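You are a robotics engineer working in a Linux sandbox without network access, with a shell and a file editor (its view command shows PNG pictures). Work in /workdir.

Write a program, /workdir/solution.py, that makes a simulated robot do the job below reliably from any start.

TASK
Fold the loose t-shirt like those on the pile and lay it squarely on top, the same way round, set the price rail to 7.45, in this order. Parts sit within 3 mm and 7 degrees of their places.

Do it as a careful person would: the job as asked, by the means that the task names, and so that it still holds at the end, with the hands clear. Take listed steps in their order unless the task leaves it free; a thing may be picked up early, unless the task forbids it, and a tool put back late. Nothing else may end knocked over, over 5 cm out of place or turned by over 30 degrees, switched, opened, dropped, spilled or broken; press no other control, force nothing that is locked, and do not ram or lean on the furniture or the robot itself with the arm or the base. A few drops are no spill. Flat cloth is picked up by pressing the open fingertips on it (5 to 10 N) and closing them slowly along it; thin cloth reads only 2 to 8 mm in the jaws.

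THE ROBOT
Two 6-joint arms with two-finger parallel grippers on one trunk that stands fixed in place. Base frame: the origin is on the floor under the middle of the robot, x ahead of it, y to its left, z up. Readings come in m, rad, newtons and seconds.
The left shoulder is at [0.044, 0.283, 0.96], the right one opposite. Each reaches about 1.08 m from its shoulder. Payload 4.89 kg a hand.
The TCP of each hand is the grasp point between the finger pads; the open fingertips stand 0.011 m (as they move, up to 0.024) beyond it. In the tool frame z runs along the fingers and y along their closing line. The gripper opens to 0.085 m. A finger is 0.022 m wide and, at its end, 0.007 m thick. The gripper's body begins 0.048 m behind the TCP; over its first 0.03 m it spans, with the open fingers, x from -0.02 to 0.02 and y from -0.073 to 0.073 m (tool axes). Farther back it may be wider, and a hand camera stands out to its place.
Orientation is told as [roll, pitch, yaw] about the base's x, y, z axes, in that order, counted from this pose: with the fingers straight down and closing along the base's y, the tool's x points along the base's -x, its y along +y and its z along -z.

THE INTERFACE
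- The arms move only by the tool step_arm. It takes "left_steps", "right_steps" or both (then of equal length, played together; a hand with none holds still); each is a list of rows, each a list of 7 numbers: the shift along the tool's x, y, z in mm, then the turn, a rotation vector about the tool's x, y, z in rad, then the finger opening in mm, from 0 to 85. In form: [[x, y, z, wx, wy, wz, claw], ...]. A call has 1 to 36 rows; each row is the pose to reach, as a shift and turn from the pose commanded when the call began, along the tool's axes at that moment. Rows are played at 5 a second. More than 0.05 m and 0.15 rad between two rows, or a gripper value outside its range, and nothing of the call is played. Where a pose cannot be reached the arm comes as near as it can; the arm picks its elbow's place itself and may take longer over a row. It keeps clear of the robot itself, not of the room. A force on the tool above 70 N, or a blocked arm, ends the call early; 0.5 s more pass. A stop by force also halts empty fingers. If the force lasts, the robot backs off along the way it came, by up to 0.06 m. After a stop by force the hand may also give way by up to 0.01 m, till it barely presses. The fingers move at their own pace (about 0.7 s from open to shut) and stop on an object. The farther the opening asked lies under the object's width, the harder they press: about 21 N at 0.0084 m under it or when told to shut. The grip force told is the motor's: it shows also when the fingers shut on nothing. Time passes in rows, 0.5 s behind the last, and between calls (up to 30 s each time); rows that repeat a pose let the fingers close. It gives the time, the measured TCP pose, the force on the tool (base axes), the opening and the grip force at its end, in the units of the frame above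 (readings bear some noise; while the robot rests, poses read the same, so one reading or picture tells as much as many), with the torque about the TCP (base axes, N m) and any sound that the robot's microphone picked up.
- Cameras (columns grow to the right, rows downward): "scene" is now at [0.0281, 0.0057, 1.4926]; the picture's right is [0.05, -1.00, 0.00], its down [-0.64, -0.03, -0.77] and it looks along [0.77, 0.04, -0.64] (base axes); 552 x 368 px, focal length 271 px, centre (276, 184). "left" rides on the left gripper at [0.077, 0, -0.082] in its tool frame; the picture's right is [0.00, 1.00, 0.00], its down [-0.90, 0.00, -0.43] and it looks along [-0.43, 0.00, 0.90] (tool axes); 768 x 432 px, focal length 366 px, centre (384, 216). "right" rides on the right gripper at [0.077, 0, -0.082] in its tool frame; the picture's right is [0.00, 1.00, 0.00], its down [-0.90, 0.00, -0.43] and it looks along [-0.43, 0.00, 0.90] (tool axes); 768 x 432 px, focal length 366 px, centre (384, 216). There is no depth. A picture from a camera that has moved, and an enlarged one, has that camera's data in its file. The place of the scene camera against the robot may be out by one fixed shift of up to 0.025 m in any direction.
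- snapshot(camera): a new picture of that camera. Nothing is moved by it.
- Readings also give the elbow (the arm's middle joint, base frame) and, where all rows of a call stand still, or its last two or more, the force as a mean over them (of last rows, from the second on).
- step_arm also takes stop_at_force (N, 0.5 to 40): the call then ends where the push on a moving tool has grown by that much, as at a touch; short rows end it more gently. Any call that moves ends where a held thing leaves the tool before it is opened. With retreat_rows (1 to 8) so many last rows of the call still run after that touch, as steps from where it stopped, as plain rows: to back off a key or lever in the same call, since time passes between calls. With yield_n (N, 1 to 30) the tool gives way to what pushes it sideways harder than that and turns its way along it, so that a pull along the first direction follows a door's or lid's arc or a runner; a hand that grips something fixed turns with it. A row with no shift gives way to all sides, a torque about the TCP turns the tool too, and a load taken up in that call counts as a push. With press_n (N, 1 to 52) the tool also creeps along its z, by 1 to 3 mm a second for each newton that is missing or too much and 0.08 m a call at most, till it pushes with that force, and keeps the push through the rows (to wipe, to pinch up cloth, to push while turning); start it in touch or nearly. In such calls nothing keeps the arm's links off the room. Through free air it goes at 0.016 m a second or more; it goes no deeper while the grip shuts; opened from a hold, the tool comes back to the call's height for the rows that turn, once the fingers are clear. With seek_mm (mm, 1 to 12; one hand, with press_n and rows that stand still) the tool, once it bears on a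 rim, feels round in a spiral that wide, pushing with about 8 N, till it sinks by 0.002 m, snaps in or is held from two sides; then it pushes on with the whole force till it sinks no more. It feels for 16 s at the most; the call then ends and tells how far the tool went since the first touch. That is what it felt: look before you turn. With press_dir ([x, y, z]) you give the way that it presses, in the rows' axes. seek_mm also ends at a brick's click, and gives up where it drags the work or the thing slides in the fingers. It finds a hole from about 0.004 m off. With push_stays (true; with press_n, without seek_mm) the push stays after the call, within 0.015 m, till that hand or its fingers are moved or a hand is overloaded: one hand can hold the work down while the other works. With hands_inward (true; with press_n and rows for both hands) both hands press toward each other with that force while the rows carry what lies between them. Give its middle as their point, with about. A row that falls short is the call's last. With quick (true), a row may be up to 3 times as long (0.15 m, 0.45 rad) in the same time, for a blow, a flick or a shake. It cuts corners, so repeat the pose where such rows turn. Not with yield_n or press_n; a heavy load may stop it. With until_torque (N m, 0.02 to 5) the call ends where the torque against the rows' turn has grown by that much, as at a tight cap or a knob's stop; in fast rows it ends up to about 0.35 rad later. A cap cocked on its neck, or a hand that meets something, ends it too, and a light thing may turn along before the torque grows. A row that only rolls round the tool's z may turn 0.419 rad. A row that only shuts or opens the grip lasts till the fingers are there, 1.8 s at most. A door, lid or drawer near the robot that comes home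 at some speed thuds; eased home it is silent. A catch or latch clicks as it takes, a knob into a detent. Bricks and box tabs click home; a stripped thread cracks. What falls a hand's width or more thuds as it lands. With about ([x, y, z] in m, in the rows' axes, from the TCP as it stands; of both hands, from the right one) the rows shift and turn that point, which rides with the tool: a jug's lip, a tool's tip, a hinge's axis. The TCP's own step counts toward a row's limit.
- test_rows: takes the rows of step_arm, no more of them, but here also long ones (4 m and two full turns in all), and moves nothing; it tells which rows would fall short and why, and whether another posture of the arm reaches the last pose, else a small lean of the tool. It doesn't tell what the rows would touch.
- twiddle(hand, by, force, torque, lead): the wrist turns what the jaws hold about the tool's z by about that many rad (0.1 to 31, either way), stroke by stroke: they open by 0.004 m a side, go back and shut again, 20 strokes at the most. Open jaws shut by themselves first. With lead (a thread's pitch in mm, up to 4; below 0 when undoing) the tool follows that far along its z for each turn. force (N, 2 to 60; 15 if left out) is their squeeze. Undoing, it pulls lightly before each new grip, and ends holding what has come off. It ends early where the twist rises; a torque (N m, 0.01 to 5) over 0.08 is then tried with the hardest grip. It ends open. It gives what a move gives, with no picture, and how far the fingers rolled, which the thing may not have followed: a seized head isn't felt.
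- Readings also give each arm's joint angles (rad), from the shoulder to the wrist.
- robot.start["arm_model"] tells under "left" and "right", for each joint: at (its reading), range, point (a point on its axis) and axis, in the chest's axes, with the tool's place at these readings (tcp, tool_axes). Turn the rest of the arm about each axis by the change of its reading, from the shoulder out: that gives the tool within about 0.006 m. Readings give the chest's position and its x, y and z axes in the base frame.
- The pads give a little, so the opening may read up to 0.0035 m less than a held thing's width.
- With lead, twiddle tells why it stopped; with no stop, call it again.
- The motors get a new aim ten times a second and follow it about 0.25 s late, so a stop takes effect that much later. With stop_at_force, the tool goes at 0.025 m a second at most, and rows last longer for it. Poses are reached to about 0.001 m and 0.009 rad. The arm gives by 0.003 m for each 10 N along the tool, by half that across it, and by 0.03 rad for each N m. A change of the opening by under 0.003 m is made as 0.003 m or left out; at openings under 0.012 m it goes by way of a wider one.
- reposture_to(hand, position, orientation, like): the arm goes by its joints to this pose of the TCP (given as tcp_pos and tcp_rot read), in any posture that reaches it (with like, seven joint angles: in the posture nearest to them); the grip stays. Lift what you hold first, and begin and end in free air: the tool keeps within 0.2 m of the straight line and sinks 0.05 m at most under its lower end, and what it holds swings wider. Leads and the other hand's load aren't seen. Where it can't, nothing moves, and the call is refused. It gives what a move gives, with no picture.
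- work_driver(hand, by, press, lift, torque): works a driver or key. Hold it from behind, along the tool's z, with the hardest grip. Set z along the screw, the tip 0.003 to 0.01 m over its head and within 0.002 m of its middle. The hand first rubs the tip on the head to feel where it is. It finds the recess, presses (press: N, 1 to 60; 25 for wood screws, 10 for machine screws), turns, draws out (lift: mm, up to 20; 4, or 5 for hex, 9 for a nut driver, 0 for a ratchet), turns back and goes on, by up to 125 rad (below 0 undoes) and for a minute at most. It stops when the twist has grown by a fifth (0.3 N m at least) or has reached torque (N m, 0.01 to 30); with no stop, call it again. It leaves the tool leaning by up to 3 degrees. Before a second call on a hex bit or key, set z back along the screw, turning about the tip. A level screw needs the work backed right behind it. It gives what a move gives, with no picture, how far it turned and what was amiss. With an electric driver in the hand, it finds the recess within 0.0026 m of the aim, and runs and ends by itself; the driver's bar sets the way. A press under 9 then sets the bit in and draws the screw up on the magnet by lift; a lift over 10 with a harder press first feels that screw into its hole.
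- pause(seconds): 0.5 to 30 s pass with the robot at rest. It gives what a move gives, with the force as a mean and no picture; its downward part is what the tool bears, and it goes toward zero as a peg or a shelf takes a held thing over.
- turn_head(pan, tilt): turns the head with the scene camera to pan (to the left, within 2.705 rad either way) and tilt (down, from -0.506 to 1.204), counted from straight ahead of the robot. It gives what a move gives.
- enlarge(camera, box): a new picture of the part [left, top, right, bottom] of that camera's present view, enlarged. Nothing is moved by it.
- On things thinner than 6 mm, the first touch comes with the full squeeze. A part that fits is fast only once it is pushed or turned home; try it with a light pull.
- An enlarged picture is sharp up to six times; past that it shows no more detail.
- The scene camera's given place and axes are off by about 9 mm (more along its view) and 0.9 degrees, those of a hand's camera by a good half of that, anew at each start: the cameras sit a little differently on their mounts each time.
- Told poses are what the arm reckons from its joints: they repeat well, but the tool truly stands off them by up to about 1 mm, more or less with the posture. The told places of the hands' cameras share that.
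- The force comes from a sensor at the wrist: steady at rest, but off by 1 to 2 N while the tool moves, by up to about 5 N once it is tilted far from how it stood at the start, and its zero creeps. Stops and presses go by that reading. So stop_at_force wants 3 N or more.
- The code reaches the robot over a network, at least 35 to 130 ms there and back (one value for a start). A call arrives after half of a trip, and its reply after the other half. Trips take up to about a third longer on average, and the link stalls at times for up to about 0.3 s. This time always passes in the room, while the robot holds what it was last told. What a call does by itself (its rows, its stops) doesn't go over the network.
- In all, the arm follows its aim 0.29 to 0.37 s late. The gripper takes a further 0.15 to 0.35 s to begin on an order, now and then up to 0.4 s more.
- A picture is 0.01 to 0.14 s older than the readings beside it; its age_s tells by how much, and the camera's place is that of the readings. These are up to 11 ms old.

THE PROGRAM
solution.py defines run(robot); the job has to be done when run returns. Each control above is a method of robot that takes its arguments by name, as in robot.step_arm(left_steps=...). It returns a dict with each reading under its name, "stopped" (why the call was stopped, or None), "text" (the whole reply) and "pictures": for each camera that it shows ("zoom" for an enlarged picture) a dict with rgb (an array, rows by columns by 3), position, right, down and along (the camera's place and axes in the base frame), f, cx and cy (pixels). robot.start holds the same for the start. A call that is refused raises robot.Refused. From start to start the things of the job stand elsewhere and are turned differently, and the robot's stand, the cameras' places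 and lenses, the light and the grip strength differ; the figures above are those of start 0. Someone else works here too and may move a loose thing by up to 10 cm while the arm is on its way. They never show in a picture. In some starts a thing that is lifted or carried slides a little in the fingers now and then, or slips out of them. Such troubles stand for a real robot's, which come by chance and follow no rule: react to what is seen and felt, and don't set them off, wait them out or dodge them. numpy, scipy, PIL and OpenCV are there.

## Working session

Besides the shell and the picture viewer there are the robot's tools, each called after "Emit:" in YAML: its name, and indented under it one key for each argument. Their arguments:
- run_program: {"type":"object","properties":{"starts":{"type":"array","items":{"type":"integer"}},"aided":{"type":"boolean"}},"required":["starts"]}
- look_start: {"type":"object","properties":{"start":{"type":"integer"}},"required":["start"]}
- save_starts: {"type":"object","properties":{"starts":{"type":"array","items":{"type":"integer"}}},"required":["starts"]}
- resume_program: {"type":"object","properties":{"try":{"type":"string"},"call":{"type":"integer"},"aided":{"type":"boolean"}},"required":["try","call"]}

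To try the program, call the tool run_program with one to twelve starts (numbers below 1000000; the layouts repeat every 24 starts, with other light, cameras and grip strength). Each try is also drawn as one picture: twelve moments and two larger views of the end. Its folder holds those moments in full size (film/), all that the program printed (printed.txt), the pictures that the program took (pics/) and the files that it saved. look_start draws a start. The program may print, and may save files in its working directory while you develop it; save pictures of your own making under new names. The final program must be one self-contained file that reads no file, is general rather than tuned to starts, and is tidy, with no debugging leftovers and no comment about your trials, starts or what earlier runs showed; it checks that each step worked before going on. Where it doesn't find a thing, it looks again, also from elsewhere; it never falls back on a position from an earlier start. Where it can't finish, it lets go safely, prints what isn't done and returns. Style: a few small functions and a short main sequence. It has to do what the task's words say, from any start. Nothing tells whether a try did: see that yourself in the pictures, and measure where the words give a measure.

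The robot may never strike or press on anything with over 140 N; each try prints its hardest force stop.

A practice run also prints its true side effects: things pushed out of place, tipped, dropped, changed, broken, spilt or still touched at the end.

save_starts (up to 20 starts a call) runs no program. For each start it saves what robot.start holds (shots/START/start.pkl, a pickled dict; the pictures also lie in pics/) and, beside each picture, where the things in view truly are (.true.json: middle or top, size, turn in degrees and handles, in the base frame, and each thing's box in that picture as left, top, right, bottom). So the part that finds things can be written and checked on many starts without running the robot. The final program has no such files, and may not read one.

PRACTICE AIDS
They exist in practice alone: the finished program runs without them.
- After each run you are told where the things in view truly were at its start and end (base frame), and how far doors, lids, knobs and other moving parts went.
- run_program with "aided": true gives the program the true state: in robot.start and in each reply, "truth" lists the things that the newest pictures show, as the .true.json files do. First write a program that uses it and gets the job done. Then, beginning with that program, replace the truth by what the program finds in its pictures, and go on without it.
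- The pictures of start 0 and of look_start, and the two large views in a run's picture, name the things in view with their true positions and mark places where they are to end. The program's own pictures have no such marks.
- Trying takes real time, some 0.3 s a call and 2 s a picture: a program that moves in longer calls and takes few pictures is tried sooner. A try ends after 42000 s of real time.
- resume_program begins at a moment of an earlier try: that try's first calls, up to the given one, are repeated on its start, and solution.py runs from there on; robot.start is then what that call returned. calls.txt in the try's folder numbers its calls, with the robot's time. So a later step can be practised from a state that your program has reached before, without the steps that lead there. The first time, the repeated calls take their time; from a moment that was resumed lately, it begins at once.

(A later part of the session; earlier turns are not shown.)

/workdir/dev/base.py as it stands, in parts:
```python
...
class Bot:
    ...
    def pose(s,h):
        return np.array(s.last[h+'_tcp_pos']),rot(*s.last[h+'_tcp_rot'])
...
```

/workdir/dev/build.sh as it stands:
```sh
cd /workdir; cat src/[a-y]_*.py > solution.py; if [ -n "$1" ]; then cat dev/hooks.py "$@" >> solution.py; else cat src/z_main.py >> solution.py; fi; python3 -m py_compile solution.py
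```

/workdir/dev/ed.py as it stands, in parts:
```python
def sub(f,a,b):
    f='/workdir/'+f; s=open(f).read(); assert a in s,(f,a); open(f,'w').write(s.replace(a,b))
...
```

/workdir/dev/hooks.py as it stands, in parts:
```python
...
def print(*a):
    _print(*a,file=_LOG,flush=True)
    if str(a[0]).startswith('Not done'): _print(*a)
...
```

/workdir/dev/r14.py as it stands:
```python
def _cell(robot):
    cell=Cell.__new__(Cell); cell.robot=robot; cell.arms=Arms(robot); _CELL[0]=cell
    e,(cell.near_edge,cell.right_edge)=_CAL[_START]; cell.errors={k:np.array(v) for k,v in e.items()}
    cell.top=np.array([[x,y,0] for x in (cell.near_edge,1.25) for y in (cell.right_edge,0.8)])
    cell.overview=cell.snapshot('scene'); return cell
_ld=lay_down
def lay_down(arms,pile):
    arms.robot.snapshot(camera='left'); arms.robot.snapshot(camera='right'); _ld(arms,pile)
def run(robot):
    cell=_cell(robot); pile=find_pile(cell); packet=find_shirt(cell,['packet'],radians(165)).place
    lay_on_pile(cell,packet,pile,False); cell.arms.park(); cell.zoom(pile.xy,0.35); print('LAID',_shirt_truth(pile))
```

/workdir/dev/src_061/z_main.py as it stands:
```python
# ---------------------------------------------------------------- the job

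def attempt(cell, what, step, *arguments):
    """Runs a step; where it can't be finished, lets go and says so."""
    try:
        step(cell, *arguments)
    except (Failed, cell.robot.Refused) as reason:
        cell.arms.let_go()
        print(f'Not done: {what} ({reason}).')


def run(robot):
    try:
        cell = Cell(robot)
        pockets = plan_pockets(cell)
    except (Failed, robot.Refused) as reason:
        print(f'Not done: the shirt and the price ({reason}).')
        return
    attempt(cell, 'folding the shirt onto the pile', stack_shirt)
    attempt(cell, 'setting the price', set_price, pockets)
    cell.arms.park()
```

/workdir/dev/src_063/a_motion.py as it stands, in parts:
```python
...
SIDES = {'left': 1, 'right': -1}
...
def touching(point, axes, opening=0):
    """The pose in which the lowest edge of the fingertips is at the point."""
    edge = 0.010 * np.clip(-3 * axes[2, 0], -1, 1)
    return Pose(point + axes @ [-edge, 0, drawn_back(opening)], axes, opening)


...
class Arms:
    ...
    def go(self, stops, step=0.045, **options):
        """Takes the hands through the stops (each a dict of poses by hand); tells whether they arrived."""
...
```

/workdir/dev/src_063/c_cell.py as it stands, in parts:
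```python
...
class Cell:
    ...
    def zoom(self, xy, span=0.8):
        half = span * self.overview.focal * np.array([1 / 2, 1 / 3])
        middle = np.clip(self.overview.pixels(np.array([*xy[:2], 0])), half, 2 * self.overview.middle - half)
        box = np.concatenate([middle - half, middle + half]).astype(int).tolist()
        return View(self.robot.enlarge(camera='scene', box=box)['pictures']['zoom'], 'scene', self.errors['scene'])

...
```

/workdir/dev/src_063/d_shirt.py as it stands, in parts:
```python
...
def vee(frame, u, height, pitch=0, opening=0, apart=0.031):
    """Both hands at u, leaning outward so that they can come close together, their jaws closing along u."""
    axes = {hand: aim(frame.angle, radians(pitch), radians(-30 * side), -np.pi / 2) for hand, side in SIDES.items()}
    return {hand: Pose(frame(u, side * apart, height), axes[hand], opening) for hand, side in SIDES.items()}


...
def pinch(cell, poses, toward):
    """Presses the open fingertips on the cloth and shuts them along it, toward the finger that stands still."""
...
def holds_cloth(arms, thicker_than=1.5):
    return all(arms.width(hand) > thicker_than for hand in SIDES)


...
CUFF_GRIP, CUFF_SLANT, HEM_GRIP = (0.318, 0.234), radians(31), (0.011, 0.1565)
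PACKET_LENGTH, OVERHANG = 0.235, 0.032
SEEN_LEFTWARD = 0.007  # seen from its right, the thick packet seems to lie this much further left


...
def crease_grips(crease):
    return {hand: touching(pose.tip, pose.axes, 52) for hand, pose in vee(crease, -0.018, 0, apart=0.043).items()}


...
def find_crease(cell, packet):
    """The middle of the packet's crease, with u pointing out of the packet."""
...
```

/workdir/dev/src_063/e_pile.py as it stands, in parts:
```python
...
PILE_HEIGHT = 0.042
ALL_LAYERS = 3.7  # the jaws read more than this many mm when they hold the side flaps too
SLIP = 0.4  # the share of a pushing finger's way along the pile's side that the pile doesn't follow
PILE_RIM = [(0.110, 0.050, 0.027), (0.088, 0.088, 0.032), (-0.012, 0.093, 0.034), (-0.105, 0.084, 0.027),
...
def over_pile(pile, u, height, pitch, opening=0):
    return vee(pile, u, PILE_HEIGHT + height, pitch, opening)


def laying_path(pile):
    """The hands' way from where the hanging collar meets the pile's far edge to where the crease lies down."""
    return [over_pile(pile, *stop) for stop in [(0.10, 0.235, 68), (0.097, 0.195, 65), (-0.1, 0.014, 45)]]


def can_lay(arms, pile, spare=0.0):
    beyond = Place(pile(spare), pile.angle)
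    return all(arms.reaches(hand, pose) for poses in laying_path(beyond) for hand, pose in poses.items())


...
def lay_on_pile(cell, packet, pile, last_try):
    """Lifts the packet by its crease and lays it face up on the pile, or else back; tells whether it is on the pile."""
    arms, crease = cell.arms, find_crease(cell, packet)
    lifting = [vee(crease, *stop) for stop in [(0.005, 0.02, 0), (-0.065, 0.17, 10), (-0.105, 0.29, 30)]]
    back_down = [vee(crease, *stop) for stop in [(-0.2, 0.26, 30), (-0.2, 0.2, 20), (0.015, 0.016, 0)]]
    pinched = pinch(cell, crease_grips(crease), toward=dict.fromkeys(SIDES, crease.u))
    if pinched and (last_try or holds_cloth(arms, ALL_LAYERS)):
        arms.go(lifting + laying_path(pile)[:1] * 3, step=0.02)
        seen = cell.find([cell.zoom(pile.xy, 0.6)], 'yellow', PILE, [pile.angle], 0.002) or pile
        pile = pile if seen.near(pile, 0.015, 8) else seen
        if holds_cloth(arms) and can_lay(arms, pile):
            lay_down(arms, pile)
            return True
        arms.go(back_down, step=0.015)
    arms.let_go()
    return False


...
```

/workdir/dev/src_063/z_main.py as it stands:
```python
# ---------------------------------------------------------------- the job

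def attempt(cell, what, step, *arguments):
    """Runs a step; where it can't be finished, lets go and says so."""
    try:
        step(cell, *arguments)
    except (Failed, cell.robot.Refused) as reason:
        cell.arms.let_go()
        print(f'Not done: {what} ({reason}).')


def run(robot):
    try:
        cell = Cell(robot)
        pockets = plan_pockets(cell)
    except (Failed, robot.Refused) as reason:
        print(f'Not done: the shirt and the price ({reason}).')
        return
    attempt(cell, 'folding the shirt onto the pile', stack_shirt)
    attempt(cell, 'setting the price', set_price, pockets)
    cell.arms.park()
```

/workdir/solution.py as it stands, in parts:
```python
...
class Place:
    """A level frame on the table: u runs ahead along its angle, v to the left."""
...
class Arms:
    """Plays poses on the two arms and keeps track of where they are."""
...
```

View /workdir/pics/m.png

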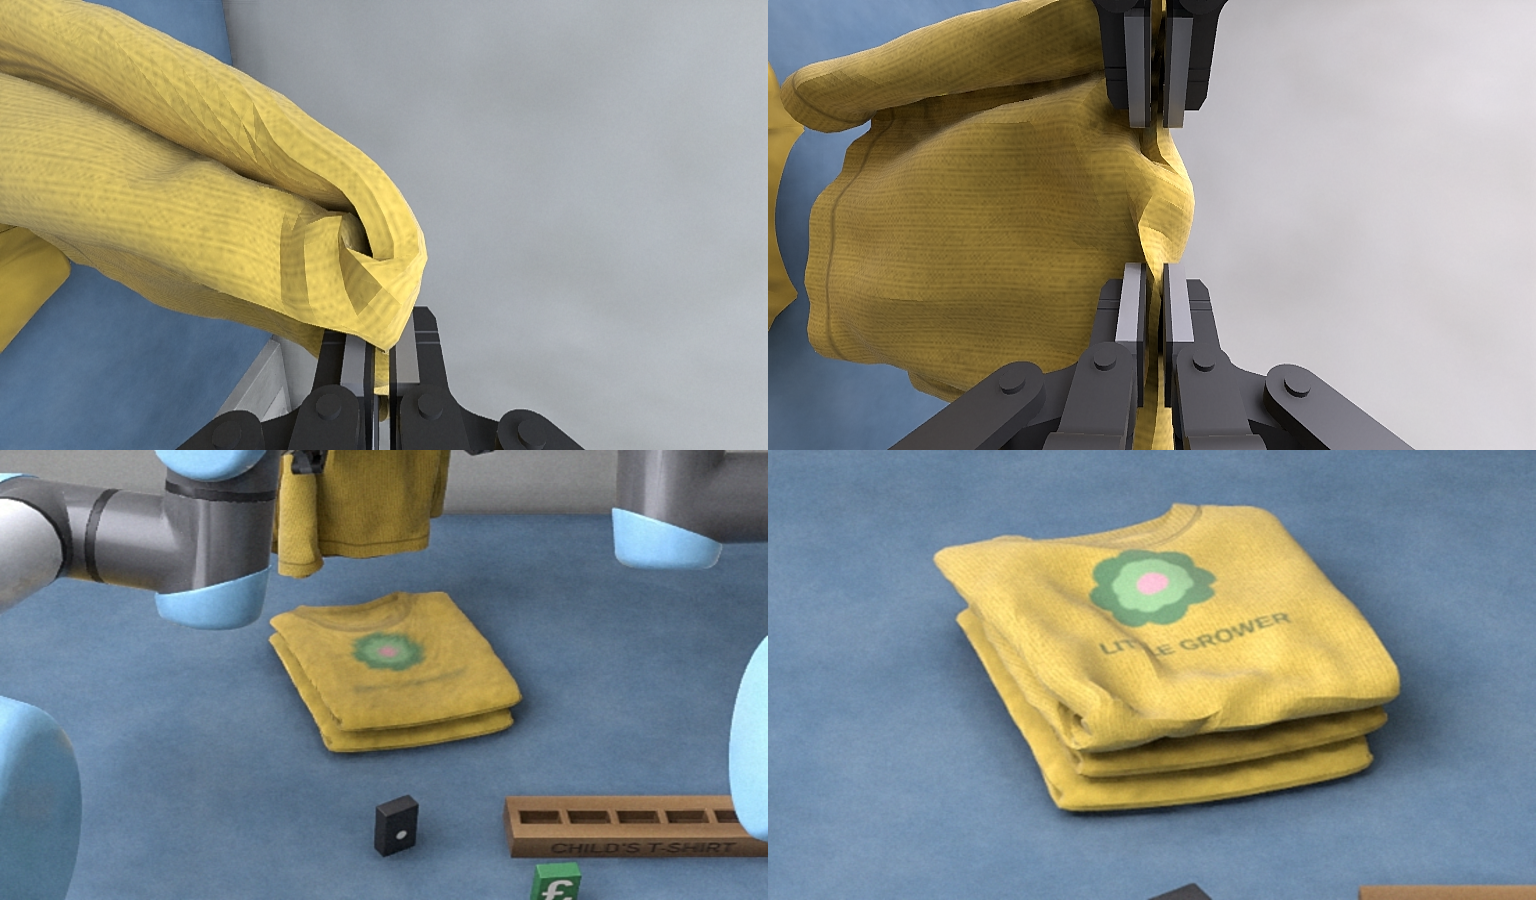

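```bash
cd /workdir && grep -n "apart" dev/*.py dev/src_*/d_shirt.py 2>/dev/null | grep -v hooks | cut -c1-190 | awk -F: '!s[$3]++' | head -14; ls dev | tr '\n' ' '; cat > dev/wide.py <<'EOF'
def over_pile(pile, u, height, pitch, opening=0): return vee(pile, u, PILE_HEIGHT + height, pitch, opening, _AP)
def crease_grips(crease):
    return {hand: touching(pose.tip, pose.axes, 52) for hand, pose in vee(crease, -0.018, 0, apart=_AP+0.012).items()}
def lay_on_pile(cell, packet, pile, last_try):
    arms, crease = cell.arms, find_crease(cell, packet)
    lifting = [vee(crease, *stop, 0, _AP) for stop in [(0.005, 0.02, 0), (-0.065, 0.17, 10), (-0.105, 0.29, 30)]]
    pinch(cell, crease_grips(crease), toward=dict.fromkeys(SIDES, crease.u))
    arms.go(lifting + laying_path(pile)[:1] * 3, step=0.02); cell.zoom(pile.xy,0.6); holds_cloth(arms); print('can_lay',can_lay(arms,pile))
    lay_down(arms, pile)
EOF
echo "_START='2052'; _AP=0.046" > dev/st.py; bash dev/build.sh dev/cal063.py dev/st.py dev/wide.py dev/r14.py
cat > dev/v4.py <<'EOF'
# v4.py dirs: per try the two hand views, the hanging packet and the result
import glob,sys
from PIL import Image,ImageDraw
ds=sys.argv[1:]; W,H=440,280; m=Image.new('RGB',(4*W,H*len(ds)))
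for j,d in enumerate(ds):
    fs=sorted(glob.glob(d+'/pics/*.png')); z=[f for f in fs if 'zoom' in f]
    for i,f in enumerate([f for f in fs if 'left' in f][-1:]+[f for f in fs if 'right' in f][-1:]+z[-2:]):
        im=Image.open(f); w,h=im.size
        if i==2: im=im.crop((w*0.25,0,w*0.75,h*0.48))
        if i==3: im=im.crop((w*0.14,0.05*h,w*0.9,h*0.85))
        im=im.resize((W,H),Image.LANCZOS); ImageDraw.Draw(im).text((3,3),d[5:],fill='red'); m.paste(im,(W*i,H*j))
m.save('/workdir/pics/m.png')
EOF
```

```text
dev/final_050.py:279:    """The pixels of each patch of the mask; patches that touch by a thin neck are told apart."""
dev/final_050.py:490:def vee(frame, u, height, pitch=0, opening=0, apart=0.031):
dev/final_050.py:493:    return {hand: Pose(frame(u, side * apart, height), axes[hand], opening) for hand, side in SIDES.items()}
dev/g1.py:8:        arms.go([vee(crease, u, height, pitch, apart=0.0665)], step=0.02); peek(cell,crease,'lift')
dev/g3.py:2:def vee(frame, u, height, pitch=0, opening=0, apart=0.066):
dev/g3.py:11:    arms.go([vee(crease, u, height, pitch, apart=0.0665) for u, height, pitch in [(-0.04, 0.04, 0), (-0.10, 0.17, 10), (-0.14, 0.29, 30)]], step=0.02); peek(cell,crease,'lift')
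dev/g9.py:6:        poses={hand: touching(pose.tip, pose.axes, op) for hand, pose in vee(crease, at, 0, pitch, apart=0.043).items()}
dev/src_019/d_shirt.py:142:               25 * max(0, 1 - i / 6), apart=0.0665) for i, turn in enumerate(np.linspace(radians(30), np.pi, 21))]
dev/src_020/d_shirt.py:149:               25 * max(0, 1 - 3.3 * share), apart=0.0665)
at.py base.py build.sh cal.pkl cal063.py cf.py crop.py data.py e1.py e10.py e11.py e2.py e3.py e4.py e5.py e6.py e7.py e8.py e9.py ed.py f1.py f2.py fin.py final_050.py final_054.py final_055.py final_061.py final_063.py flaps.py g1.py g10.py g11.py g12.py g13.py g2.py g20.py g3.py g4.py g5.py g6.py g7.py g8.py g9.py hang.py hg.py hooks.py hs.py kin.py last.sh lg.sh main_shirt.py mock.py mont.py mt.py mv.py off.py pa.py pd.py pf.py pin.py pk.py pp.py pq.py pq2.py r14.py rb.sh rect.py res.py see.py sm.sh src_019 src_020 src_049 src_054 src_061 src_063 st.py strips.py t1.py t10.py t11.py t12.py t13.py t14.py t15.py t16.py t2.py t3.py t4.py t5.py t6.py t7.py t8.py t9.py tv.py x1.py x2.py zm.sh zs.py zsel.py 
```

Emit:
resume_program:
  try: "063_start2052"
  call: 134
  aided: true

```text
start 2052: the program ran to its end; ended at 324 s after 19 calls; force stops 0; side effects: shop pile was pushed out of place; picture: runs/065_start2052/film.png
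truly, at the start (base frame, m): yellow t-shirt middle [0.843, 0.176, 0.742], its own corners (two of the hem, then the upper outer ends) [[0.618, 0.002, 0.742], [0.606, 0.334, 0.742], [0.949, 0.432, 0.743], [0.967, -0.072, 0.743]], the middle of its top edge [1.046, 0.183, 0.742], 100% lying open; price rail middle [0.72, -0.26, 0.753], turned -90.0 degrees; green pound tile middle [0.633, -0.181, 0.766], turned 94.0 degrees; red seven tile middle [0.772, -0.465, 0.766], turned 119.0 degrees; black point tile middle [0.817, -0.024, 0.766], turned 176.0 degrees; blue four tile middle [0.716, -0.391, 0.766], turned 142.0 degrees; purple five tile middle [0.779, -0.3, 0.766], turned -172.0 degrees
truly, at the end (base frame, m): yellow t-shirt middle [0.942, -0.082, 0.795], its own corners (two of the hem, then the upper outer ends) [[1.01, 0.008, 0.787], [1.036, -0.085, 0.79], [0.984, -0.062, 0.787], [1.0, -0.101, 0.801]], the middle of its top edge [1.056, -0.057, 0.783], 29% lying open; price rail middle [0.72, -0.26, 0.753], turned -90.0 degrees; green pound tile middle [0.633, -0.181, 0.766], turned 94.0 degrees; red seven tile middle [0.772, -0.465, 0.766], turned 119.0 degrees; black point tile middle [0.708, -0.071, 0.766], turned 120.0 degrees; blue four tile middle [0.716, -0.391, 0.766], turned 142.0 degrees; purple five tile middle [0.702, -0.447, 0.766], turned 120.0 degrees; blue seed tube middle [0.736, -0.85, 0.769], turned -90.0 degrees; soil tamper middle [0.803, -0.85, 0.775], turned -90.0 degrees
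```

```bash
cd /workdir && tail -n 6 runs/065*/log.txt | cut -c1-200; echo "_START='2048'; _AP=0.046" > dev/st.py; bash dev/build.sh dev/cal063.py dev/st.py dev/wide.py dev/r14.py
```

```text
      true corners [[-14, -89], [-11, 92], [-221, 87], [-205, -99]] own [[-219, 32], [-208, -13], [-151, 5], [-123, -37]] neck [-214, -5] z 0.002 top 0.033
holds_cloth -> True t=297 5.3 6.8 apart 0.0461
holds_cloth -> True t=307 4.9 6.1 apart 0.0460
can_lay True
LAID 
      true corners [[-110, -86], [101, -94], [96, 96], [-106, 82]] own [[78, 71], [79, -26], [35, 10], [40, -32]] neck [105, -4] z 0.043 top 0.078
```

Emit:
resume_program:
  try: "063_start2048"
  call: 156
  aided: true

```text
start 2048: the program ran to its end; ended at 370 s after 19 calls; force stops 0; side effects: shop pile was pushed out of place; picture: runs/066_start2048/film.png
truly, at the start (base frame, m): yellow t-shirt middle [0.87, 0.253, 0.742], its own corners (two of the hem, then the upper outer ends) [[0.645, 0.077, 0.742], [0.632, 0.41, 0.742], [0.975, 0.51, 0.743], [0.995, 0.005, 0.743]], the middle of its top edge [1.073, 0.261, 0.742], 100% lying open; price rail middle [0.704, -0.263, 0.753], turned -90.0 degrees; green pound tile middle [0.645, -0.245, 0.766], turned -99.0 degrees; red seven tile middle [0.788, -0.01, 0.766], turned -168.0 degrees; black point tile middle [0.816, -0.098, 0.766], turned 73.0 degrees; blue four tile middle [0.653, -0.083, 0.766], turned 175.0 degrees; purple five tile middle [0.747, -0.12, 0.766], turned 167.0 degrees; folded yellow t-shirt middle [0.915, -0.29, 0.771], turned -75.0 degrees; folded yellow t-shirt middle [0.914, -0.281, 0.75], turned -78.0 degrees
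truly, at the end (base frame, m): yellow t-shirt middle [0.902, -0.152, 0.797], its own corners (two of the hem, then the upper outer ends) [[0.978, -0.076, 0.789], [0.968, -0.161, 0.788], [0.94, -0.126, 0.795], [0.963, -0.155, 0.798]], the middle of its top edge [1.018, -0.12, 0.783], 29% lying open; price rail middle [0.704, -0.263, 0.753], turned -90.0 degrees; green pound tile middle [0.645, -0.245, 0.766], turned -99.0 degrees; red seven tile middle [0.708, -0.423, 0.766], turned 120.0 degrees; black point tile middle [0.821, -0.46, 0.766], turned -60.0 degrees; blue four tile middle [0.653, -0.083, 0.766], turned 175.0 degrees; purple five tile middle [0.644, -0.136, 0.766], turned 120.0 degrees; blue seed tube middle [0.736, -0.85, 0.769], turned -90.0 degrees; soil tamper middle [0.803, -0.85, 0.775], turned -90.0 degrees
```

```bash
cd /workdir && cat runs/066*/log.txt | cut -c1-200; python3 dev/v4.py runs/064* runs/065* runs/066*
```

```text
find_pile -> (0.914 -0.149 13.5) t=333 
find_shirt -> packet 8.1mm (0.707 0.183 169.2) t=333 
      true corners [[-95, 95], [-116, -83], [87, -96], [98, 80]] own [[89, -46], [87, 13], [34, -19], [13, 6]] neck [96, -17] z 0.002 top 0.034
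find_crease -> (0.822 0.155 -17.3) t=333 
      true corners [[-13, -91], [-12, 88], [-215, 79], [-207, -98]] own [[-212, 28], [-204, -30], [-155, 7], [-131, -15]] neck [-216, -1] z 0.002 top 0.034
holds_cloth -> True t=343 5.1 6.0 apart 0.0462
holds_cloth -> True t=353 4.8 5.1 apart 0.0460
can_lay True
LAID 
      true corners [[-108, -86], [106, -87], [94, 93], [-108, 78]] own [[79, 57], [49, -24], [30, 17], [46, -17]] neck [108, 4] z 0.043 top 0.080
```

View /workdir/pics/m.png

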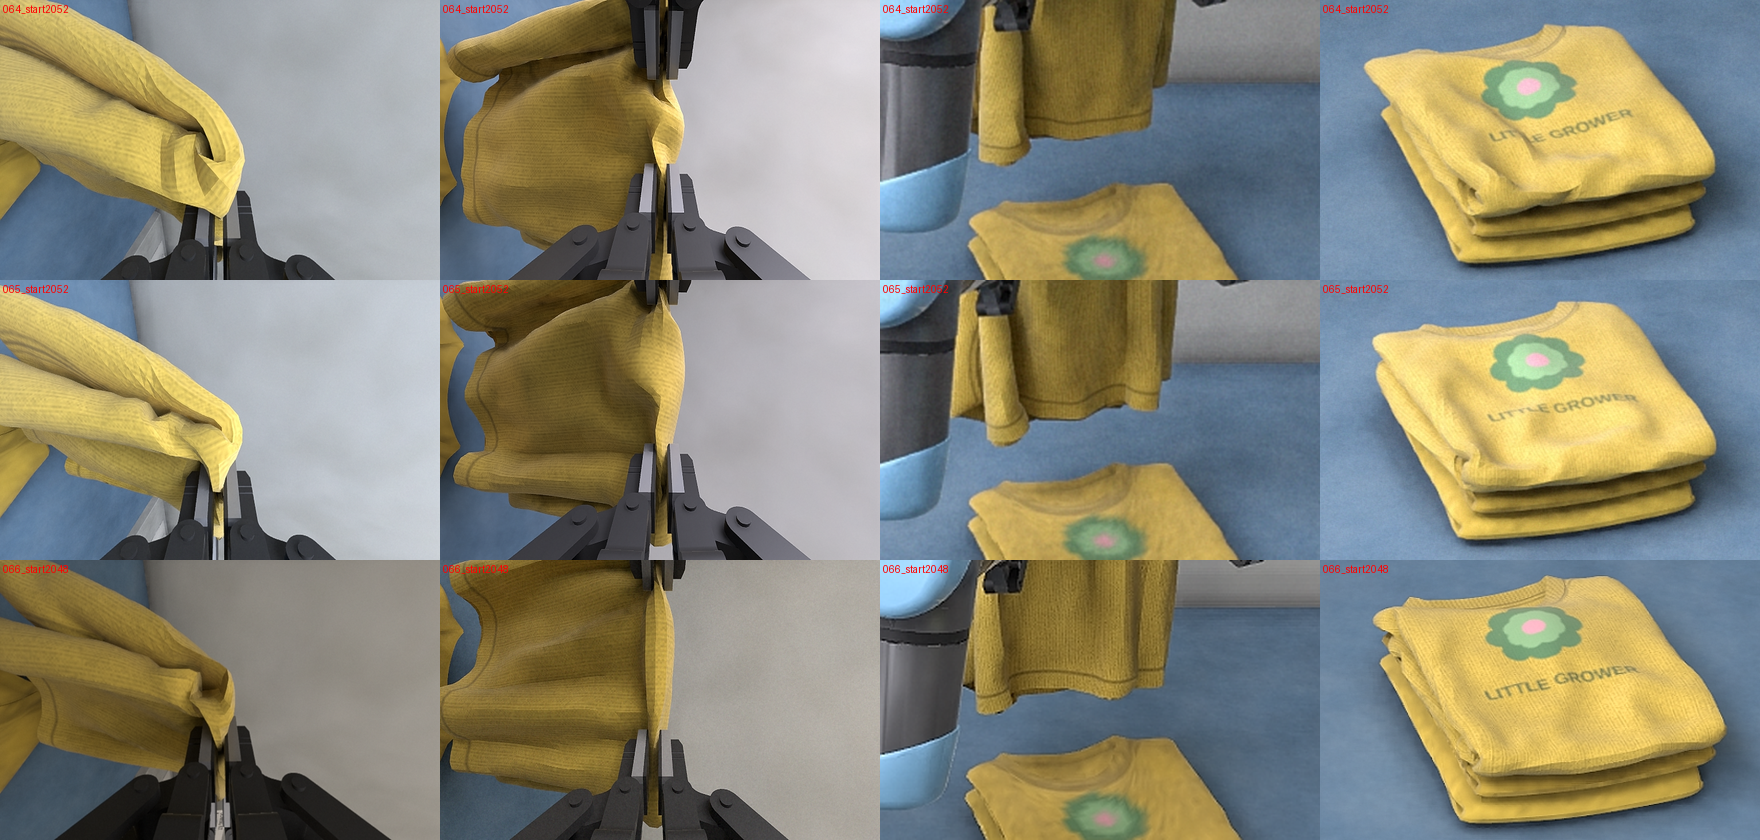

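```bash
cd /workdir && python3 - <<'EOF'
import sys; sys.path.insert(0,'dev')
from ed import *
sub('src/d_shirt.py',"PACKET_LENGTH, OVERHANG = 0.235, 0.032\n","PACKET_LENGTH, OVERHANG = 0.235, 0.032\nCREASE_GRIP = 0.046  # how far from its middle each hand holds the crease, so that the corners don't droop\n")
sub('src/d_shirt.py','''    return {hand: touching(pose.tip, pose.axes, 52) for hand, pose in vee(crease, -0.018, 0, apart=0.043).items()}
''','''    edges = vee(crease, -0.018, 0, apart=CREASE_GRIP + 0.012)
    return {hand: touching(pose.tip, pose.axes, 52) for hand, pose in edges.items()}
''')
sub('src/e_pile.py',"return vee(pile, u, PILE_HEIGHT + height, pitch, opening)","return vee(pile, u, PILE_HEIGHT + height, pitch, opening, CREASE_GRIP)")
sub('src/e_pile.py','''    lifting = [vee(crease, *stop) for stop in [(0.005, 0.02, 0), (-0.065, 0.17, 10), (-0.105, 0.29, 30)]]
    back_down = [vee(crease, *stop) for stop in [(-0.2, 0.26, 30), (-0.2, 0.2, 20), (0.015, 0.016, 0)]]
''','''    lifting, back_down = ([vee(crease, *stop, apart=CREASE_GRIP) for stop in stops] for stops in (LIFTING, BACK_DOWN))
''')
sub('src/e_pile.py',"SLIP = 0.4 ","""# The hands' ways with the packet, as u from its crease, height and pitch: up from the table, and down again.
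LIFTING = [(0.005, 0.02, 0), (-0.065, 0.17, 10), (-0.105, 0.29, 30)]
BACK_DOWN = [(-0.2, 0.26, 30), (-0.2, 0.2, 20), (0.015, 0.016, 0)]
SLIP = 0.4 """)
EOF
bash dev/build.sh && awk 'length>120' solution.py; sed -n 1,12p src/e_pile.py; python3 - <<'EOF'
import importlib.util,numpy as np
def L(p):
    spec=importlib.util.spec_from_file_location('s',p); S=importlib.util.module_from_spec(spec); spec.loader.exec_module(S); return S
for p in ('dev/final_063.py','solution.py'):
    S=L(p); A=S.Arms.__new__(S.Arms); A.table=0.74; out=[]
    for y in (-0.05,-0.1,-0.2):
        for a in (-10,4,13,25):
            out.append('%.3f'%max([x for x in np.arange(0.7,1.1,0.002) if S.can_lay(A,S.Place((x,y),np.radians(a)))] or [0]))
    print(p,*out)
EOF
bash dev/build.sh dev/g13.py
```

```text
# ---------------------------------------------------------------- the pile

PILE_HEIGHT = 0.042
ALL_LAYERS = 3.7  # the jaws read more than this many mm when they hold the side flaps too
# The hands' ways with the packet, as u from its crease, height and pitch: up from the table, and down again.
LIFTING = [(0.005, 0.02, 0), (-0.065, 0.17, 10), (-0.105, 0.29, 30)]
BACK_DOWN = [(-0.2, 0.26, 30), (-0.2, 0.2, 20), (0.015, 0.016, 0)]
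SLIP = 0.4  # the share of a pushing finger's way along the pile's side that the pile doesn't follow
PILE_RIM = [(0.110, 0.050, 0.027), (0.088, 0.088, 0.032), (-0.012, 0.093, 0.034), (-0.105, 0.084, 0.027),
            (-0.116, 0.062, 0.027)]
PILE = np.array([(u, side * v, h - below) for side in (1, -1) for below in (0, 0.021) for u, v, h in PILE_RIM])
FULL_PILE = np.vstack([PILE, PILE + 0.03 * UP])
dev/final_063.py 0.936 0.962 0.960 0.932 0.914 0.940 0.952 0.944 0.860 0.882 0.892 0.894
solution.py 0.938 0.970 0.960 0.928 0.918 0.948 0.962 0.940 0.866 0.894 0.904 0.910
```

Emit:
run_program:
  starts: [2052,2048,2050,2046,2022,2034,2035,2036]
  aided: true

```text
start 2052: the program ran to its end; ended at 347 s after 176 calls; force stops 0; side effects: none; picture: runs/067_start2052/film.png
truly, at the start (base frame, m): yellow t-shirt middle [0.843, 0.176, 0.742], its own corners (two of the hem, then the upper outer ends) [[0.618, 0.002, 0.742], [0.606, 0.334, 0.742], [0.949, 0.432, 0.743], [0.967, -0.072, 0.743]], the middle of its top edge [1.046, 0.183, 0.742], 100% lying open; price rail middle [0.72, -0.26, 0.753], turned -90.0 degrees; green pound tile middle [0.633, -0.181, 0.766], turned 94.0 degrees; red seven tile middle [0.772, -0.465, 0.766], turned 119.0 degrees; black point tile middle [0.817, -0.024, 0.766], turned 176.0 degrees; blue four tile middle [0.716, -0.391, 0.766], turned 142.0 degrees; purple five tile middle [0.779, -0.3, 0.766], turned -172.0 degrees
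truly, at the end (base frame, m): yellow t-shirt middle [0.987, -0.244, 0.796], its own corners (two of the hem, then the upper outer ends) [[1.046, -0.146, 0.784], [1.076, -0.245, 0.789], [1.029, -0.227, 0.786], [1.05, -0.234, 0.795]], the middle of its top edge [1.095, -0.206, 0.783], 29% lying open; price rail middle [0.72, -0.26, 0.753], turned -90.0 degrees; green pound tile middle [0.633, -0.181, 0.766], turned 94.0 degrees; red seven tile middle [0.772, -0.465, 0.766], turned 119.0 degrees; black point tile middle [0.708, -0.073, 0.766], turned 120.0 degrees; blue four tile middle [0.716, -0.391, 0.766], turned 142.0 degrees; purple five tile middle [0.7, -0.448, 0.766], turned 120.0 degrees; blue seed tube middle [0.736, -0.85, 0.769], turned -90.0 degrees; soil tamper middle [0.803, -0.85, 0.775], turned -90.0 degrees

start 2048: the program ran to its end; ended at 380 s after 189 calls; force stops 0; side effects: none; picture: runs/067_start2048/film.png
truly, at the start (base frame, m): yellow t-shirt middle [0.87, 0.253, 0.742], its own corners (two of the hem, then the upper outer ends) [[0.645, 0.077, 0.742], [0.632, 0.41, 0.742], [0.975, 0.51, 0.743], [0.995, 0.005, 0.743]], the middle of its top edge [1.073, 0.261, 0.742], 100% lying open; price rail middle [0.704, -0.263, 0.753], turned -90.0 degrees; green pound tile middle [0.645, -0.245, 0.766], turned -99.0 degrees; red seven tile middle [0.788, -0.01, 0.766], turned -168.0 degrees; black point tile middle [0.816, -0.098, 0.766], turned 73.0 degrees; blue four tile middle [0.653, -0.083, 0.766], turned 175.0 degrees; purple five tile middle [0.747, -0.12, 0.766], turned 167.0 degrees; folded yellow t-shirt middle [0.915, -0.29, 0.771], turned -75.0 degrees; folded yellow t-shirt middle [0.914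, -0.281, 0.75], turned -78.0 degrees
truly, at the end (base frame, m): yellow t-shirt middle [0.903, -0.275, 0.797], its own corners (two of the hem, then the upper outer ends) [[0.965, -0.2, 0.788], [0.989, -0.286, 0.788], [0.945, -0.272, 0.792], [0.966, -0.266, 0.803]], the middle of its top edge [1.013, -0.246, 0.783], 29% lying open; price rail middle [0.704, -0.263, 0.753], turned -90.0 degrees; green pound tile middle [0.645, -0.245, 0.766], turned -99.0 degrees; red seven tile middle [0.708, -0.42, 0.766], turned 120.0 degrees; black point tile middle [0.821, -0.461, 0.766], turned -60.0 degrees; blue four tile middle [0.653, -0.083, 0.766], turned 175.0 degrees; purple five tile middle [0.643, -0.137, 0.766], turned 120.0 degrees; blue seed tube middle [0.736, -0.85, 0.769], turned -90.0 degrees; soil tamper middle [0.803, -0.85, 0.775], turned -90.0 degrees

start 2050: the program ran to its end; ended at 487 s after 241 calls; force stops 0; side effects: none; picture: runs/067_start2050/film.png
truly, at the start (base frame, m): yellow t-shirt middle [0.923, 0.347, 0.742], its own corners (two of the hem, then the upper outer ends) [[0.668, 0.218, 0.742], [0.721, 0.547, 0.742], [1.076, 0.578, 0.743], [0.996, 0.08, 0.742]], the middle of its top edge [1.123, 0.315, 0.742], 100% lying open; price rail middle [0.763, -0.166, 0.753], turned -90.0 degrees; green pound tile middle [0.702, -0.129, 0.766], turned 102.0 degrees; red seven tile middle [0.713, 0.069, 0.766], turned 101.0 degrees; black point tile middle [0.792, 0.025, 0.766], turned -130.0 degrees; blue four tile middle [0.853, 0.121, 0.766], turned 116.0 degrees; purple five tile middle [0.745, -0.013, 0.766], turned -91.0 degrees
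truly, at the end (base frame, m): yellow t-shirt middle [0.942, -0.151, 0.795], its own corners (two of the hem, then the upper outer ends) [[1.001, -0.04, 0.787], [1.043, -0.163, 0.786], [0.994, -0.14, 0.792], [0.998, -0.115, 0.791]], the middle of its top edge [1.049, -0.121, 0.783], 29% lying open; price rail middle [0.763, -0.166, 0.753], turned -90.0 degrees; green pound tile middle [0.702, -0.129, 0.766], turned 102.0 degrees; red seven tile middle [0.751, -0.321, 0.766], turned -60.0 degrees; black point tile middle [0.852, -0.314, 0.766], turned 120.0 degrees; blue four tile middle [0.688, -0.07, 0.766], turned -60.0 degrees; purple five tile middle [0.722, -0.374, 0.766], turned 120.0 degrees; blue seed tube middle [0.786, -0.75, 0.769], turned -90.0 degrees; dust blower middle [0.786, -0.816, 0.782], turned -90.0 degrees; soil tamper middle [0.853, -0.75, 0.775], turned -90.0 degrees; purple seed tube middle [0.719, -0.882, 0.769], turned -90.0 degrees; yellow seed tube middle [0.853, -0.816, 0.769], turned -90.0 degrees

start 2046: the program ran to its end; ended at 398 s after 207 calls; force stops 0; side effects: none; picture: runs/067_start2046/film.png
truly, at the start (base frame, m): yellow t-shirt middle [0.875, 0.258, 0.742], its own corners (two of the hem, then the upper outer ends) [[0.638, 0.099, 0.742], [0.649, 0.431, 0.742], [0.998, 0.506, 0.743], [0.982, 0.002, 0.743]], the middle of its top edge [1.078, 0.251, 0.742], 100% lying open; price rail middle [0.72, -0.26, 0.753], turned -90.0 degrees; green pound tile middle [0.798, -0.356, 0.766], turned 6.0 degrees; red seven tile middle [0.659, -0.167, 0.766], turned -165.0 degrees; black point tile middle [0.837, -0.005, 0.766], turned 168.0 degrees; blue four tile middle [0.633, -0.011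, 0.766], turned -42.0 degrees; purple five tile middle [0.77, -0.104, 0.766], turned -11.0 degrees
truly, at the end (base frame, m): yellow t-shirt middle [0.942, -0.277, 0.796], its own corners (two of the hem, then the upper outer ends) [[1.015, -0.212, 0.794], [1.026, -0.327, 0.793], [0.992, -0.28, 0.789], [0.997, -0.299, 0.803]], the middle of its top edge [1.051, -0.287, 0.783], 28% lying open; price rail middle [0.72, -0.26, 0.753], turned -90.0 degrees; green pound tile middle [0.705, -0.416, 0.766], turned -60.0 degrees; red seven tile middle [0.659, -0.167, 0.766], turned -165.0 degrees; black point tile middle [0.709, -0.072, 0.766], turned 120.0 degrees; blue four tile middle [0.672, -0.11, 0.766], turned -60.0 degrees; purple five tile middle [0.77, -0.104, 0.766], turned -11.0 degrees; blue seed tube middle [0.736, -0.85, 0.769], turned -90.0 degrees; soil tamper middle [0.803, -0.85, 0.775], turned -90.0 degrees

start 2022: the program ran to its end; ended at 414 s after 212 calls; force stops 0; side effects: none; picture: runs/067_start2022/film.png
truly, at the start (base frame, m): yellow t-shirt middle [0.875, 0.258, 0.742], its own corners (two of the hem, then the upper outer ends) [[0.638, 0.099, 0.742], [0.649, 0.431, 0.742], [0.998, 0.506, 0.743], [0.982, 0.002, 0.743]], the middle of its top edge [1.078, 0.251, 0.742], 100% lying open; price rail middle [0.72, -0.26, 0.753], turned -90.0 degrees; green pound tile middle [0.798, -0.356, 0.766], turned 6.0 degrees; red seven tile middle [0.659, -0.167, 0.766], turned -165.0 degrees; black point tile middle [0.837, -0.005, 0.766], turned 168.0 degrees; blue four tile middle [0.633, -0.011, 0.766], turned -42.0 degrees; purple five tile middle [0.77, -0.104, 0.766], turned -11.0 degrees; folded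 yellow t-shirt middle [0.968, -0.291, 0.771], turned -89.0 degrees; folded yellow t-shirt middle [0.966, -0.288, 0.75], turned -92.0 degrees
truly, at the end (base frame, m): yellow t-shirt middle [0.955, -0.273, 0.796], its own corners (two of the hem, then the upper outer ends) [[1.049, -0.207, 0.786], [1.026, -0.299, 0.791], [0.996, -0.26, 0.786], [1.005, -0.298, 0.804]], the middle of its top edge [1.072, -0.276, 0.783], 29% lying open; price rail middle [0.72, -0.26, 0.753], turned -90.0 degrees; green pound tile middle [0.699, -0.414, 0.766], turned -60.0 degrees; red seven tile middle [0.659, -0.167, 0.766], turned -165.0 degrees; black point tile middle [0.705, -0.073, 0.766], turned 120.0 degrees; blue four tile middle [0.668, -0.109, 0.766], turned -60.0 degrees; purple five tile middle [0.77, -0.104, 0.766], turned -11.0 degrees; blue seed tube middle [0.736, -0.85, 0.769], turned -90.0 degrees; soil tamper middle [0.803, -0.85, 0.775], turned -90.0 degrees

start 2034: the program ran to its end; ended at 378 s after 195 calls; force stops 0; side effects: none; picture: runs/067_start2034/film.png
truly, at the start (base frame, m): yellow t-shirt middle [0.877, 0.276, 0.742], its own corners (two of the hem, then the upper outer ends) [[0.632, 0.13, 0.742], [0.661, 0.462, 0.742], [1.013, 0.518, 0.743], [0.97, 0.015, 0.743]], the middle of its top edge [1.079, 0.259, 0.742], 100% lying open; price rail middle [0.688, -0.239, 0.753], turned -82.0 degrees; green pound tile middle [0.615, -0.188, 0.766], turned 96.0 degrees; red seven tile middle [0.658, 0.014, 0.766], turned 24.0 degrees; black point tile middle [0.62, -0.302, 0.766], turned -112.0 degrees; blue four tile middle [0.731, -0.015, 0.766], turned -138.0 degrees; purple five tile middle [0.768,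 -0.471, 0.766], turned 59.0 degrees
truly, at the end (base frame, m): yellow t-shirt middle [0.946, -0.274, 0.794], its own corners (two of the hem, then the upper outer ends) [[1.056, -0.233, 0.789], [0.996, -0.343, 0.786], [1.003, -0.303, 0.787], [1.004, -0.269, 0.789]], the middle of its top edge [1.056, -0.329, 0.782], 31% lying open; price rail middle [0.688, -0.239, 0.753], turned -82.0 degrees; green pound tile middle [0.615, -0.188, 0.766], turned 96.0 degrees; red seven tile middle [0.727, -0.105, 0.755], turned 120.0 degrees; black point tile middle [0.62, -0.302, 0.766], turned -112.0 degrees; blue four tile middle [0.665, -0.072, 0.766], turned 120.0 degrees; purple five tile middle [0.768, -0.471, 0.766], turned 59.0 degrees; blue seed tube middle [0.736, -0.85, 0.769], turned -90.0 degrees; soil tamper middle [0.803, -0.85, 0.775], turned -90.0 degrees

start 2035: the program ran to its end; ended at 427 s after 218 calls; force stops 0; side effects: none; picture: runs/067_start2035/film.png
truly, at the start (base frame, m): yellow t-shirt middle [0.963, 0.315, 0.742], its own corners (two of the hem, then the upper outer ends) [[0.711, 0.182, 0.742], [0.757, 0.512, 0.742], [1.111, 0.549, 0.743], [1.042, 0.049, 0.743]], the middle of its top edge [1.164, 0.287, 0.742], 100% lying open; price rail middle [0.762, -0.226, 0.753], turned -96.0 degrees; green pound tile middle [0.681, -0.163, 0.766], turned -146.0 degrees; red seven tile middle [0.732, 0.049, 0.766], turned -17.0 degrees; black point tile middle [0.721, -0.017, 0.766], turned -178.0 degrees; blue four tile middle [0.826, -0.391, 0.766], turned -132.0 degrees; purple five tile middle [0.782, -0.015, 0.766], turned 28.0 degrees; folded yellow t-shirt middle [0.986, -0.199, 0.771], turned -113.0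 degrees
truly, at the end (base frame, m): yellow t-shirt middle [0.983, -0.184, 0.794], its own corners (two of the hem, then the upper outer ends) [[1.104, -0.151, 0.786], [1.051, -0.258, 0.789], [1.031, -0.21, 0.789], [1.035, -0.218, 0.8]], the middle of its top edge [1.088, -0.22, 0.783], 29% lying open; price rail middle [0.762, -0.226, 0.753], turned -96.0 degrees; green pound tile middle [0.681, -0.163, 0.766], turned -146.0 degrees; red seven tile middle [0.756, -0.073, 0.766], turned -60.0 degrees; black point tile middle [0.754, -0.383, 0.766], turned 120.0 degrees; blue four tile middle [0.826, -0.391, 0.766], turned -132.0 degrees; purple five tile middle [0.709, -0.098, 0.766], turned -60.0 degrees; blue seed tube middle [0.786, -0.8, 0.769], turned -90.0 degrees; dust blower middle [0.786, -0.866, 0.782], turned -90.0 degrees; soil tamper middle [0.853, -0.8, 0.775], turned -90.0 degrees

start 2036: the program ran to its end; ended at 377 s after 198 calls; force stops 0; side effects: none; picture: runs/067_start2036/film.png
truly, at the start (base frame, m): yellow t-shirt middle [0.871, 0.23, 0.742], its own corners (two of the hem, then the upper outer ends) [[0.637, 0.067, 0.742], [0.643, 0.4, 0.742], [0.99, 0.48, 0.743], [0.982, -0.024, 0.743]], the middle of its top edge [1.074, 0.226, 0.742], 100% lying open; price rail middle [0.652, -0.187, 0.753], turned -92.0 degrees; green pound tile middle [0.654, -0.446, 0.766], turned -9.0 degrees; red seven tile middle [0.654, -0.01, 0.766], turned 15.0 degrees; black point tile middle [0.747, -0.292, 0.766], turned -110.0 degrees; blue four tile middle [0.752, -0.365, 0.766], turned 170.0 degrees; purple five tile middle [0.678, -0.057, 0.766], turned -18.0 degrees
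truly, at the end (base frame, m): yellow t-shirt middle [0.93, -0.248, 0.796], its own corners (two of the hem, then the upper outer ends) [[1.049, -0.219, 0.783], [0.979, -0.319, 0.794], [0.975, -0.278, 0.796], [0.975, -0.267, 0.807]], the middle of its top edge [1.03, -0.298, 0.783], 29% lying open; price rail middle [0.652, -0.187, 0.753], turned -92.0 degrees; green pound tile middle [0.654, -0.446, 0.766], turned -9.0 degrees; red seven tile middle [0.756, -0.114, 0.766], turned -60.0 degrees; black point tile middle [0.747, -0.292, 0.766], turned -110.0 degrees; blue four tile middle [0.752, -0.365, 0.766], turned 170.0 degrees; purple five tile middle [0.749, -0.177, 0.766], turned -60.0 degrees; blue seed tube middle [0.736, -0.85, 0.769], turned -90.0 degrees; soil tamper middle [0.803, -0.85, 0.775], turned -90.0 degrees
```

```bash
cd /workdir && for d in runs/067*; do echo "== ${d:5} $(cat $d/printed.txt) $(grep -c 'lay_on_pile -> False' $d/log.txt) retries; home $(grep -m1 find_pile $d/log.txt | cut -c14-34) end $(grep find_pile $d/log.txt | tail -1 | cut -c14-34) out $(grep sticks_out $d/log.txt | cut -c15-20) w $(grep holds_cloth $d/log.txt | tail -1 | cut -d' ' -f5,6)"; grep -A1 LAID $d/log.txt | tail -1 | cut -c12-; done; cat > dev/last6.py <<'EOF'
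import glob,json,sys
from PIL import Image,ImageDraw
ds=sys.argv[1:]; W,H=440,300; m=Image.new('RGB',(W*4,H*((len(ds)+3)//4)))
for i,d in enumerate(ds):
    fs=sorted(glob.glob(d+'/pics/*zoom.json'),key=lambda f:int(f.split('/')[-1].split('_')[0]))
    im=Image.open(fs[-1][:-4]+'png'); w,h=im.size; im=im.crop((w*0.12,0,w*0.88,h*0.8)).resize((W,H),Image.LANCZOS); ImageDraw.Draw(im).text((3,3),d[-4:],fill='white'); m.paste(im,(W*(i%4),H*(i//4)))
m.save('/workdir/pics/m.png')
EOF
python3 dev/last6.py runs/067*
```

```text
== 067_start2022  0 retries; home (0.964 -0.288 -0.5) t end (0.965 -0.271 1.3) t= out 0.0064 w 4.8 6.1
corners [[-114, -91], [103, -95], [93, 95], [-106, 81]] own [[80, 65], [60, -27], [29, 11], [39, -27]] neck [105, -4] z 0.043 top 0.076
== 067_start2034  0 retries; home (0.969 -0.273 -33.0)  end (0.952 -0.282 -31.5)  out 0.0154 w 4.5 5.9
corners [[-113, -85], [100, -105], [104, 87], [-109, 80]] own [[72, 84], [65, -41], [54, -2], [40, 29]] neck [112, -3] z 0.042 top 0.078
== 067_start2035  0 retries; home (0.987 -0.195 -25.0)  end (0.993 -0.188 -19.8)  out 0.0142 w 5.3 6.0
corners [[-113, -80], [98, -96], [83, 110], [-107, 79]] own [[93, 75], [83, -44], [46, -5], [53, -13]] neck [104, 5] z 0.043 top 0.079
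== 067_start2036  0 retries; home (0.961 -0.251 -34.8)  end (0.940 -0.254 -30.6)  out 0.0110 w 4.8 5.3
corners [[-106, -87], [99, -94], [90, 105], [-108, 84]] own [[79, 85], [66, -36], [43, -2], [38, 8]] neck [101, 6] z 0.043 top 0.078
== 067_start2046  0 retries; home (0.963 -0.289 -0.6) t end (0.951 -0.278 -5.4) t out 0.0081 w 4.0 5.5
corners [[-111, -83], [93, -99], [88, 100], [-111, 74]] own [[55, 73], [78, -42], [41, 1], [47, -17]] neck [99, 1] z 0.043 top 0.084
== 067_start2048  0 retries; home (0.913 -0.289 13.7) t end (0.913 -0.271 18.7) t out 0.0097 w 4.8 6.3
corners [[-112, -87], [103, -91], [91, 98], [-103, 82]] own [[65, 56], [68, -33], [29, -8], [51, -7]] neck [102, 1] z 0.043 top 0.079
== 067_start2050  0 retries; home (0.953 -0.144 22.9) t end (0.950 -0.144 20.9) t out 0.0116 w 4.9 5.7
corners [[-109, -87], [98, -102], [97, 87], [-111, 68]] own [[85, 82], [84, -48], [45, -10], [58, 13]] neck [103, -10] z 0.043 top 0.078
== 067_start2052  0 retries; home (0.992 -0.241 24.2) t end (0.998 -0.242 21.7) t out 0.0105 w 4.6 6.1
corners [[-113, -84], [98, -97], [89, 104], [-109, 80]] own [[77, 77], [75, -27], [36, 5], [53, -8]] neck [105, 5] z 0.043 top 0.081
```

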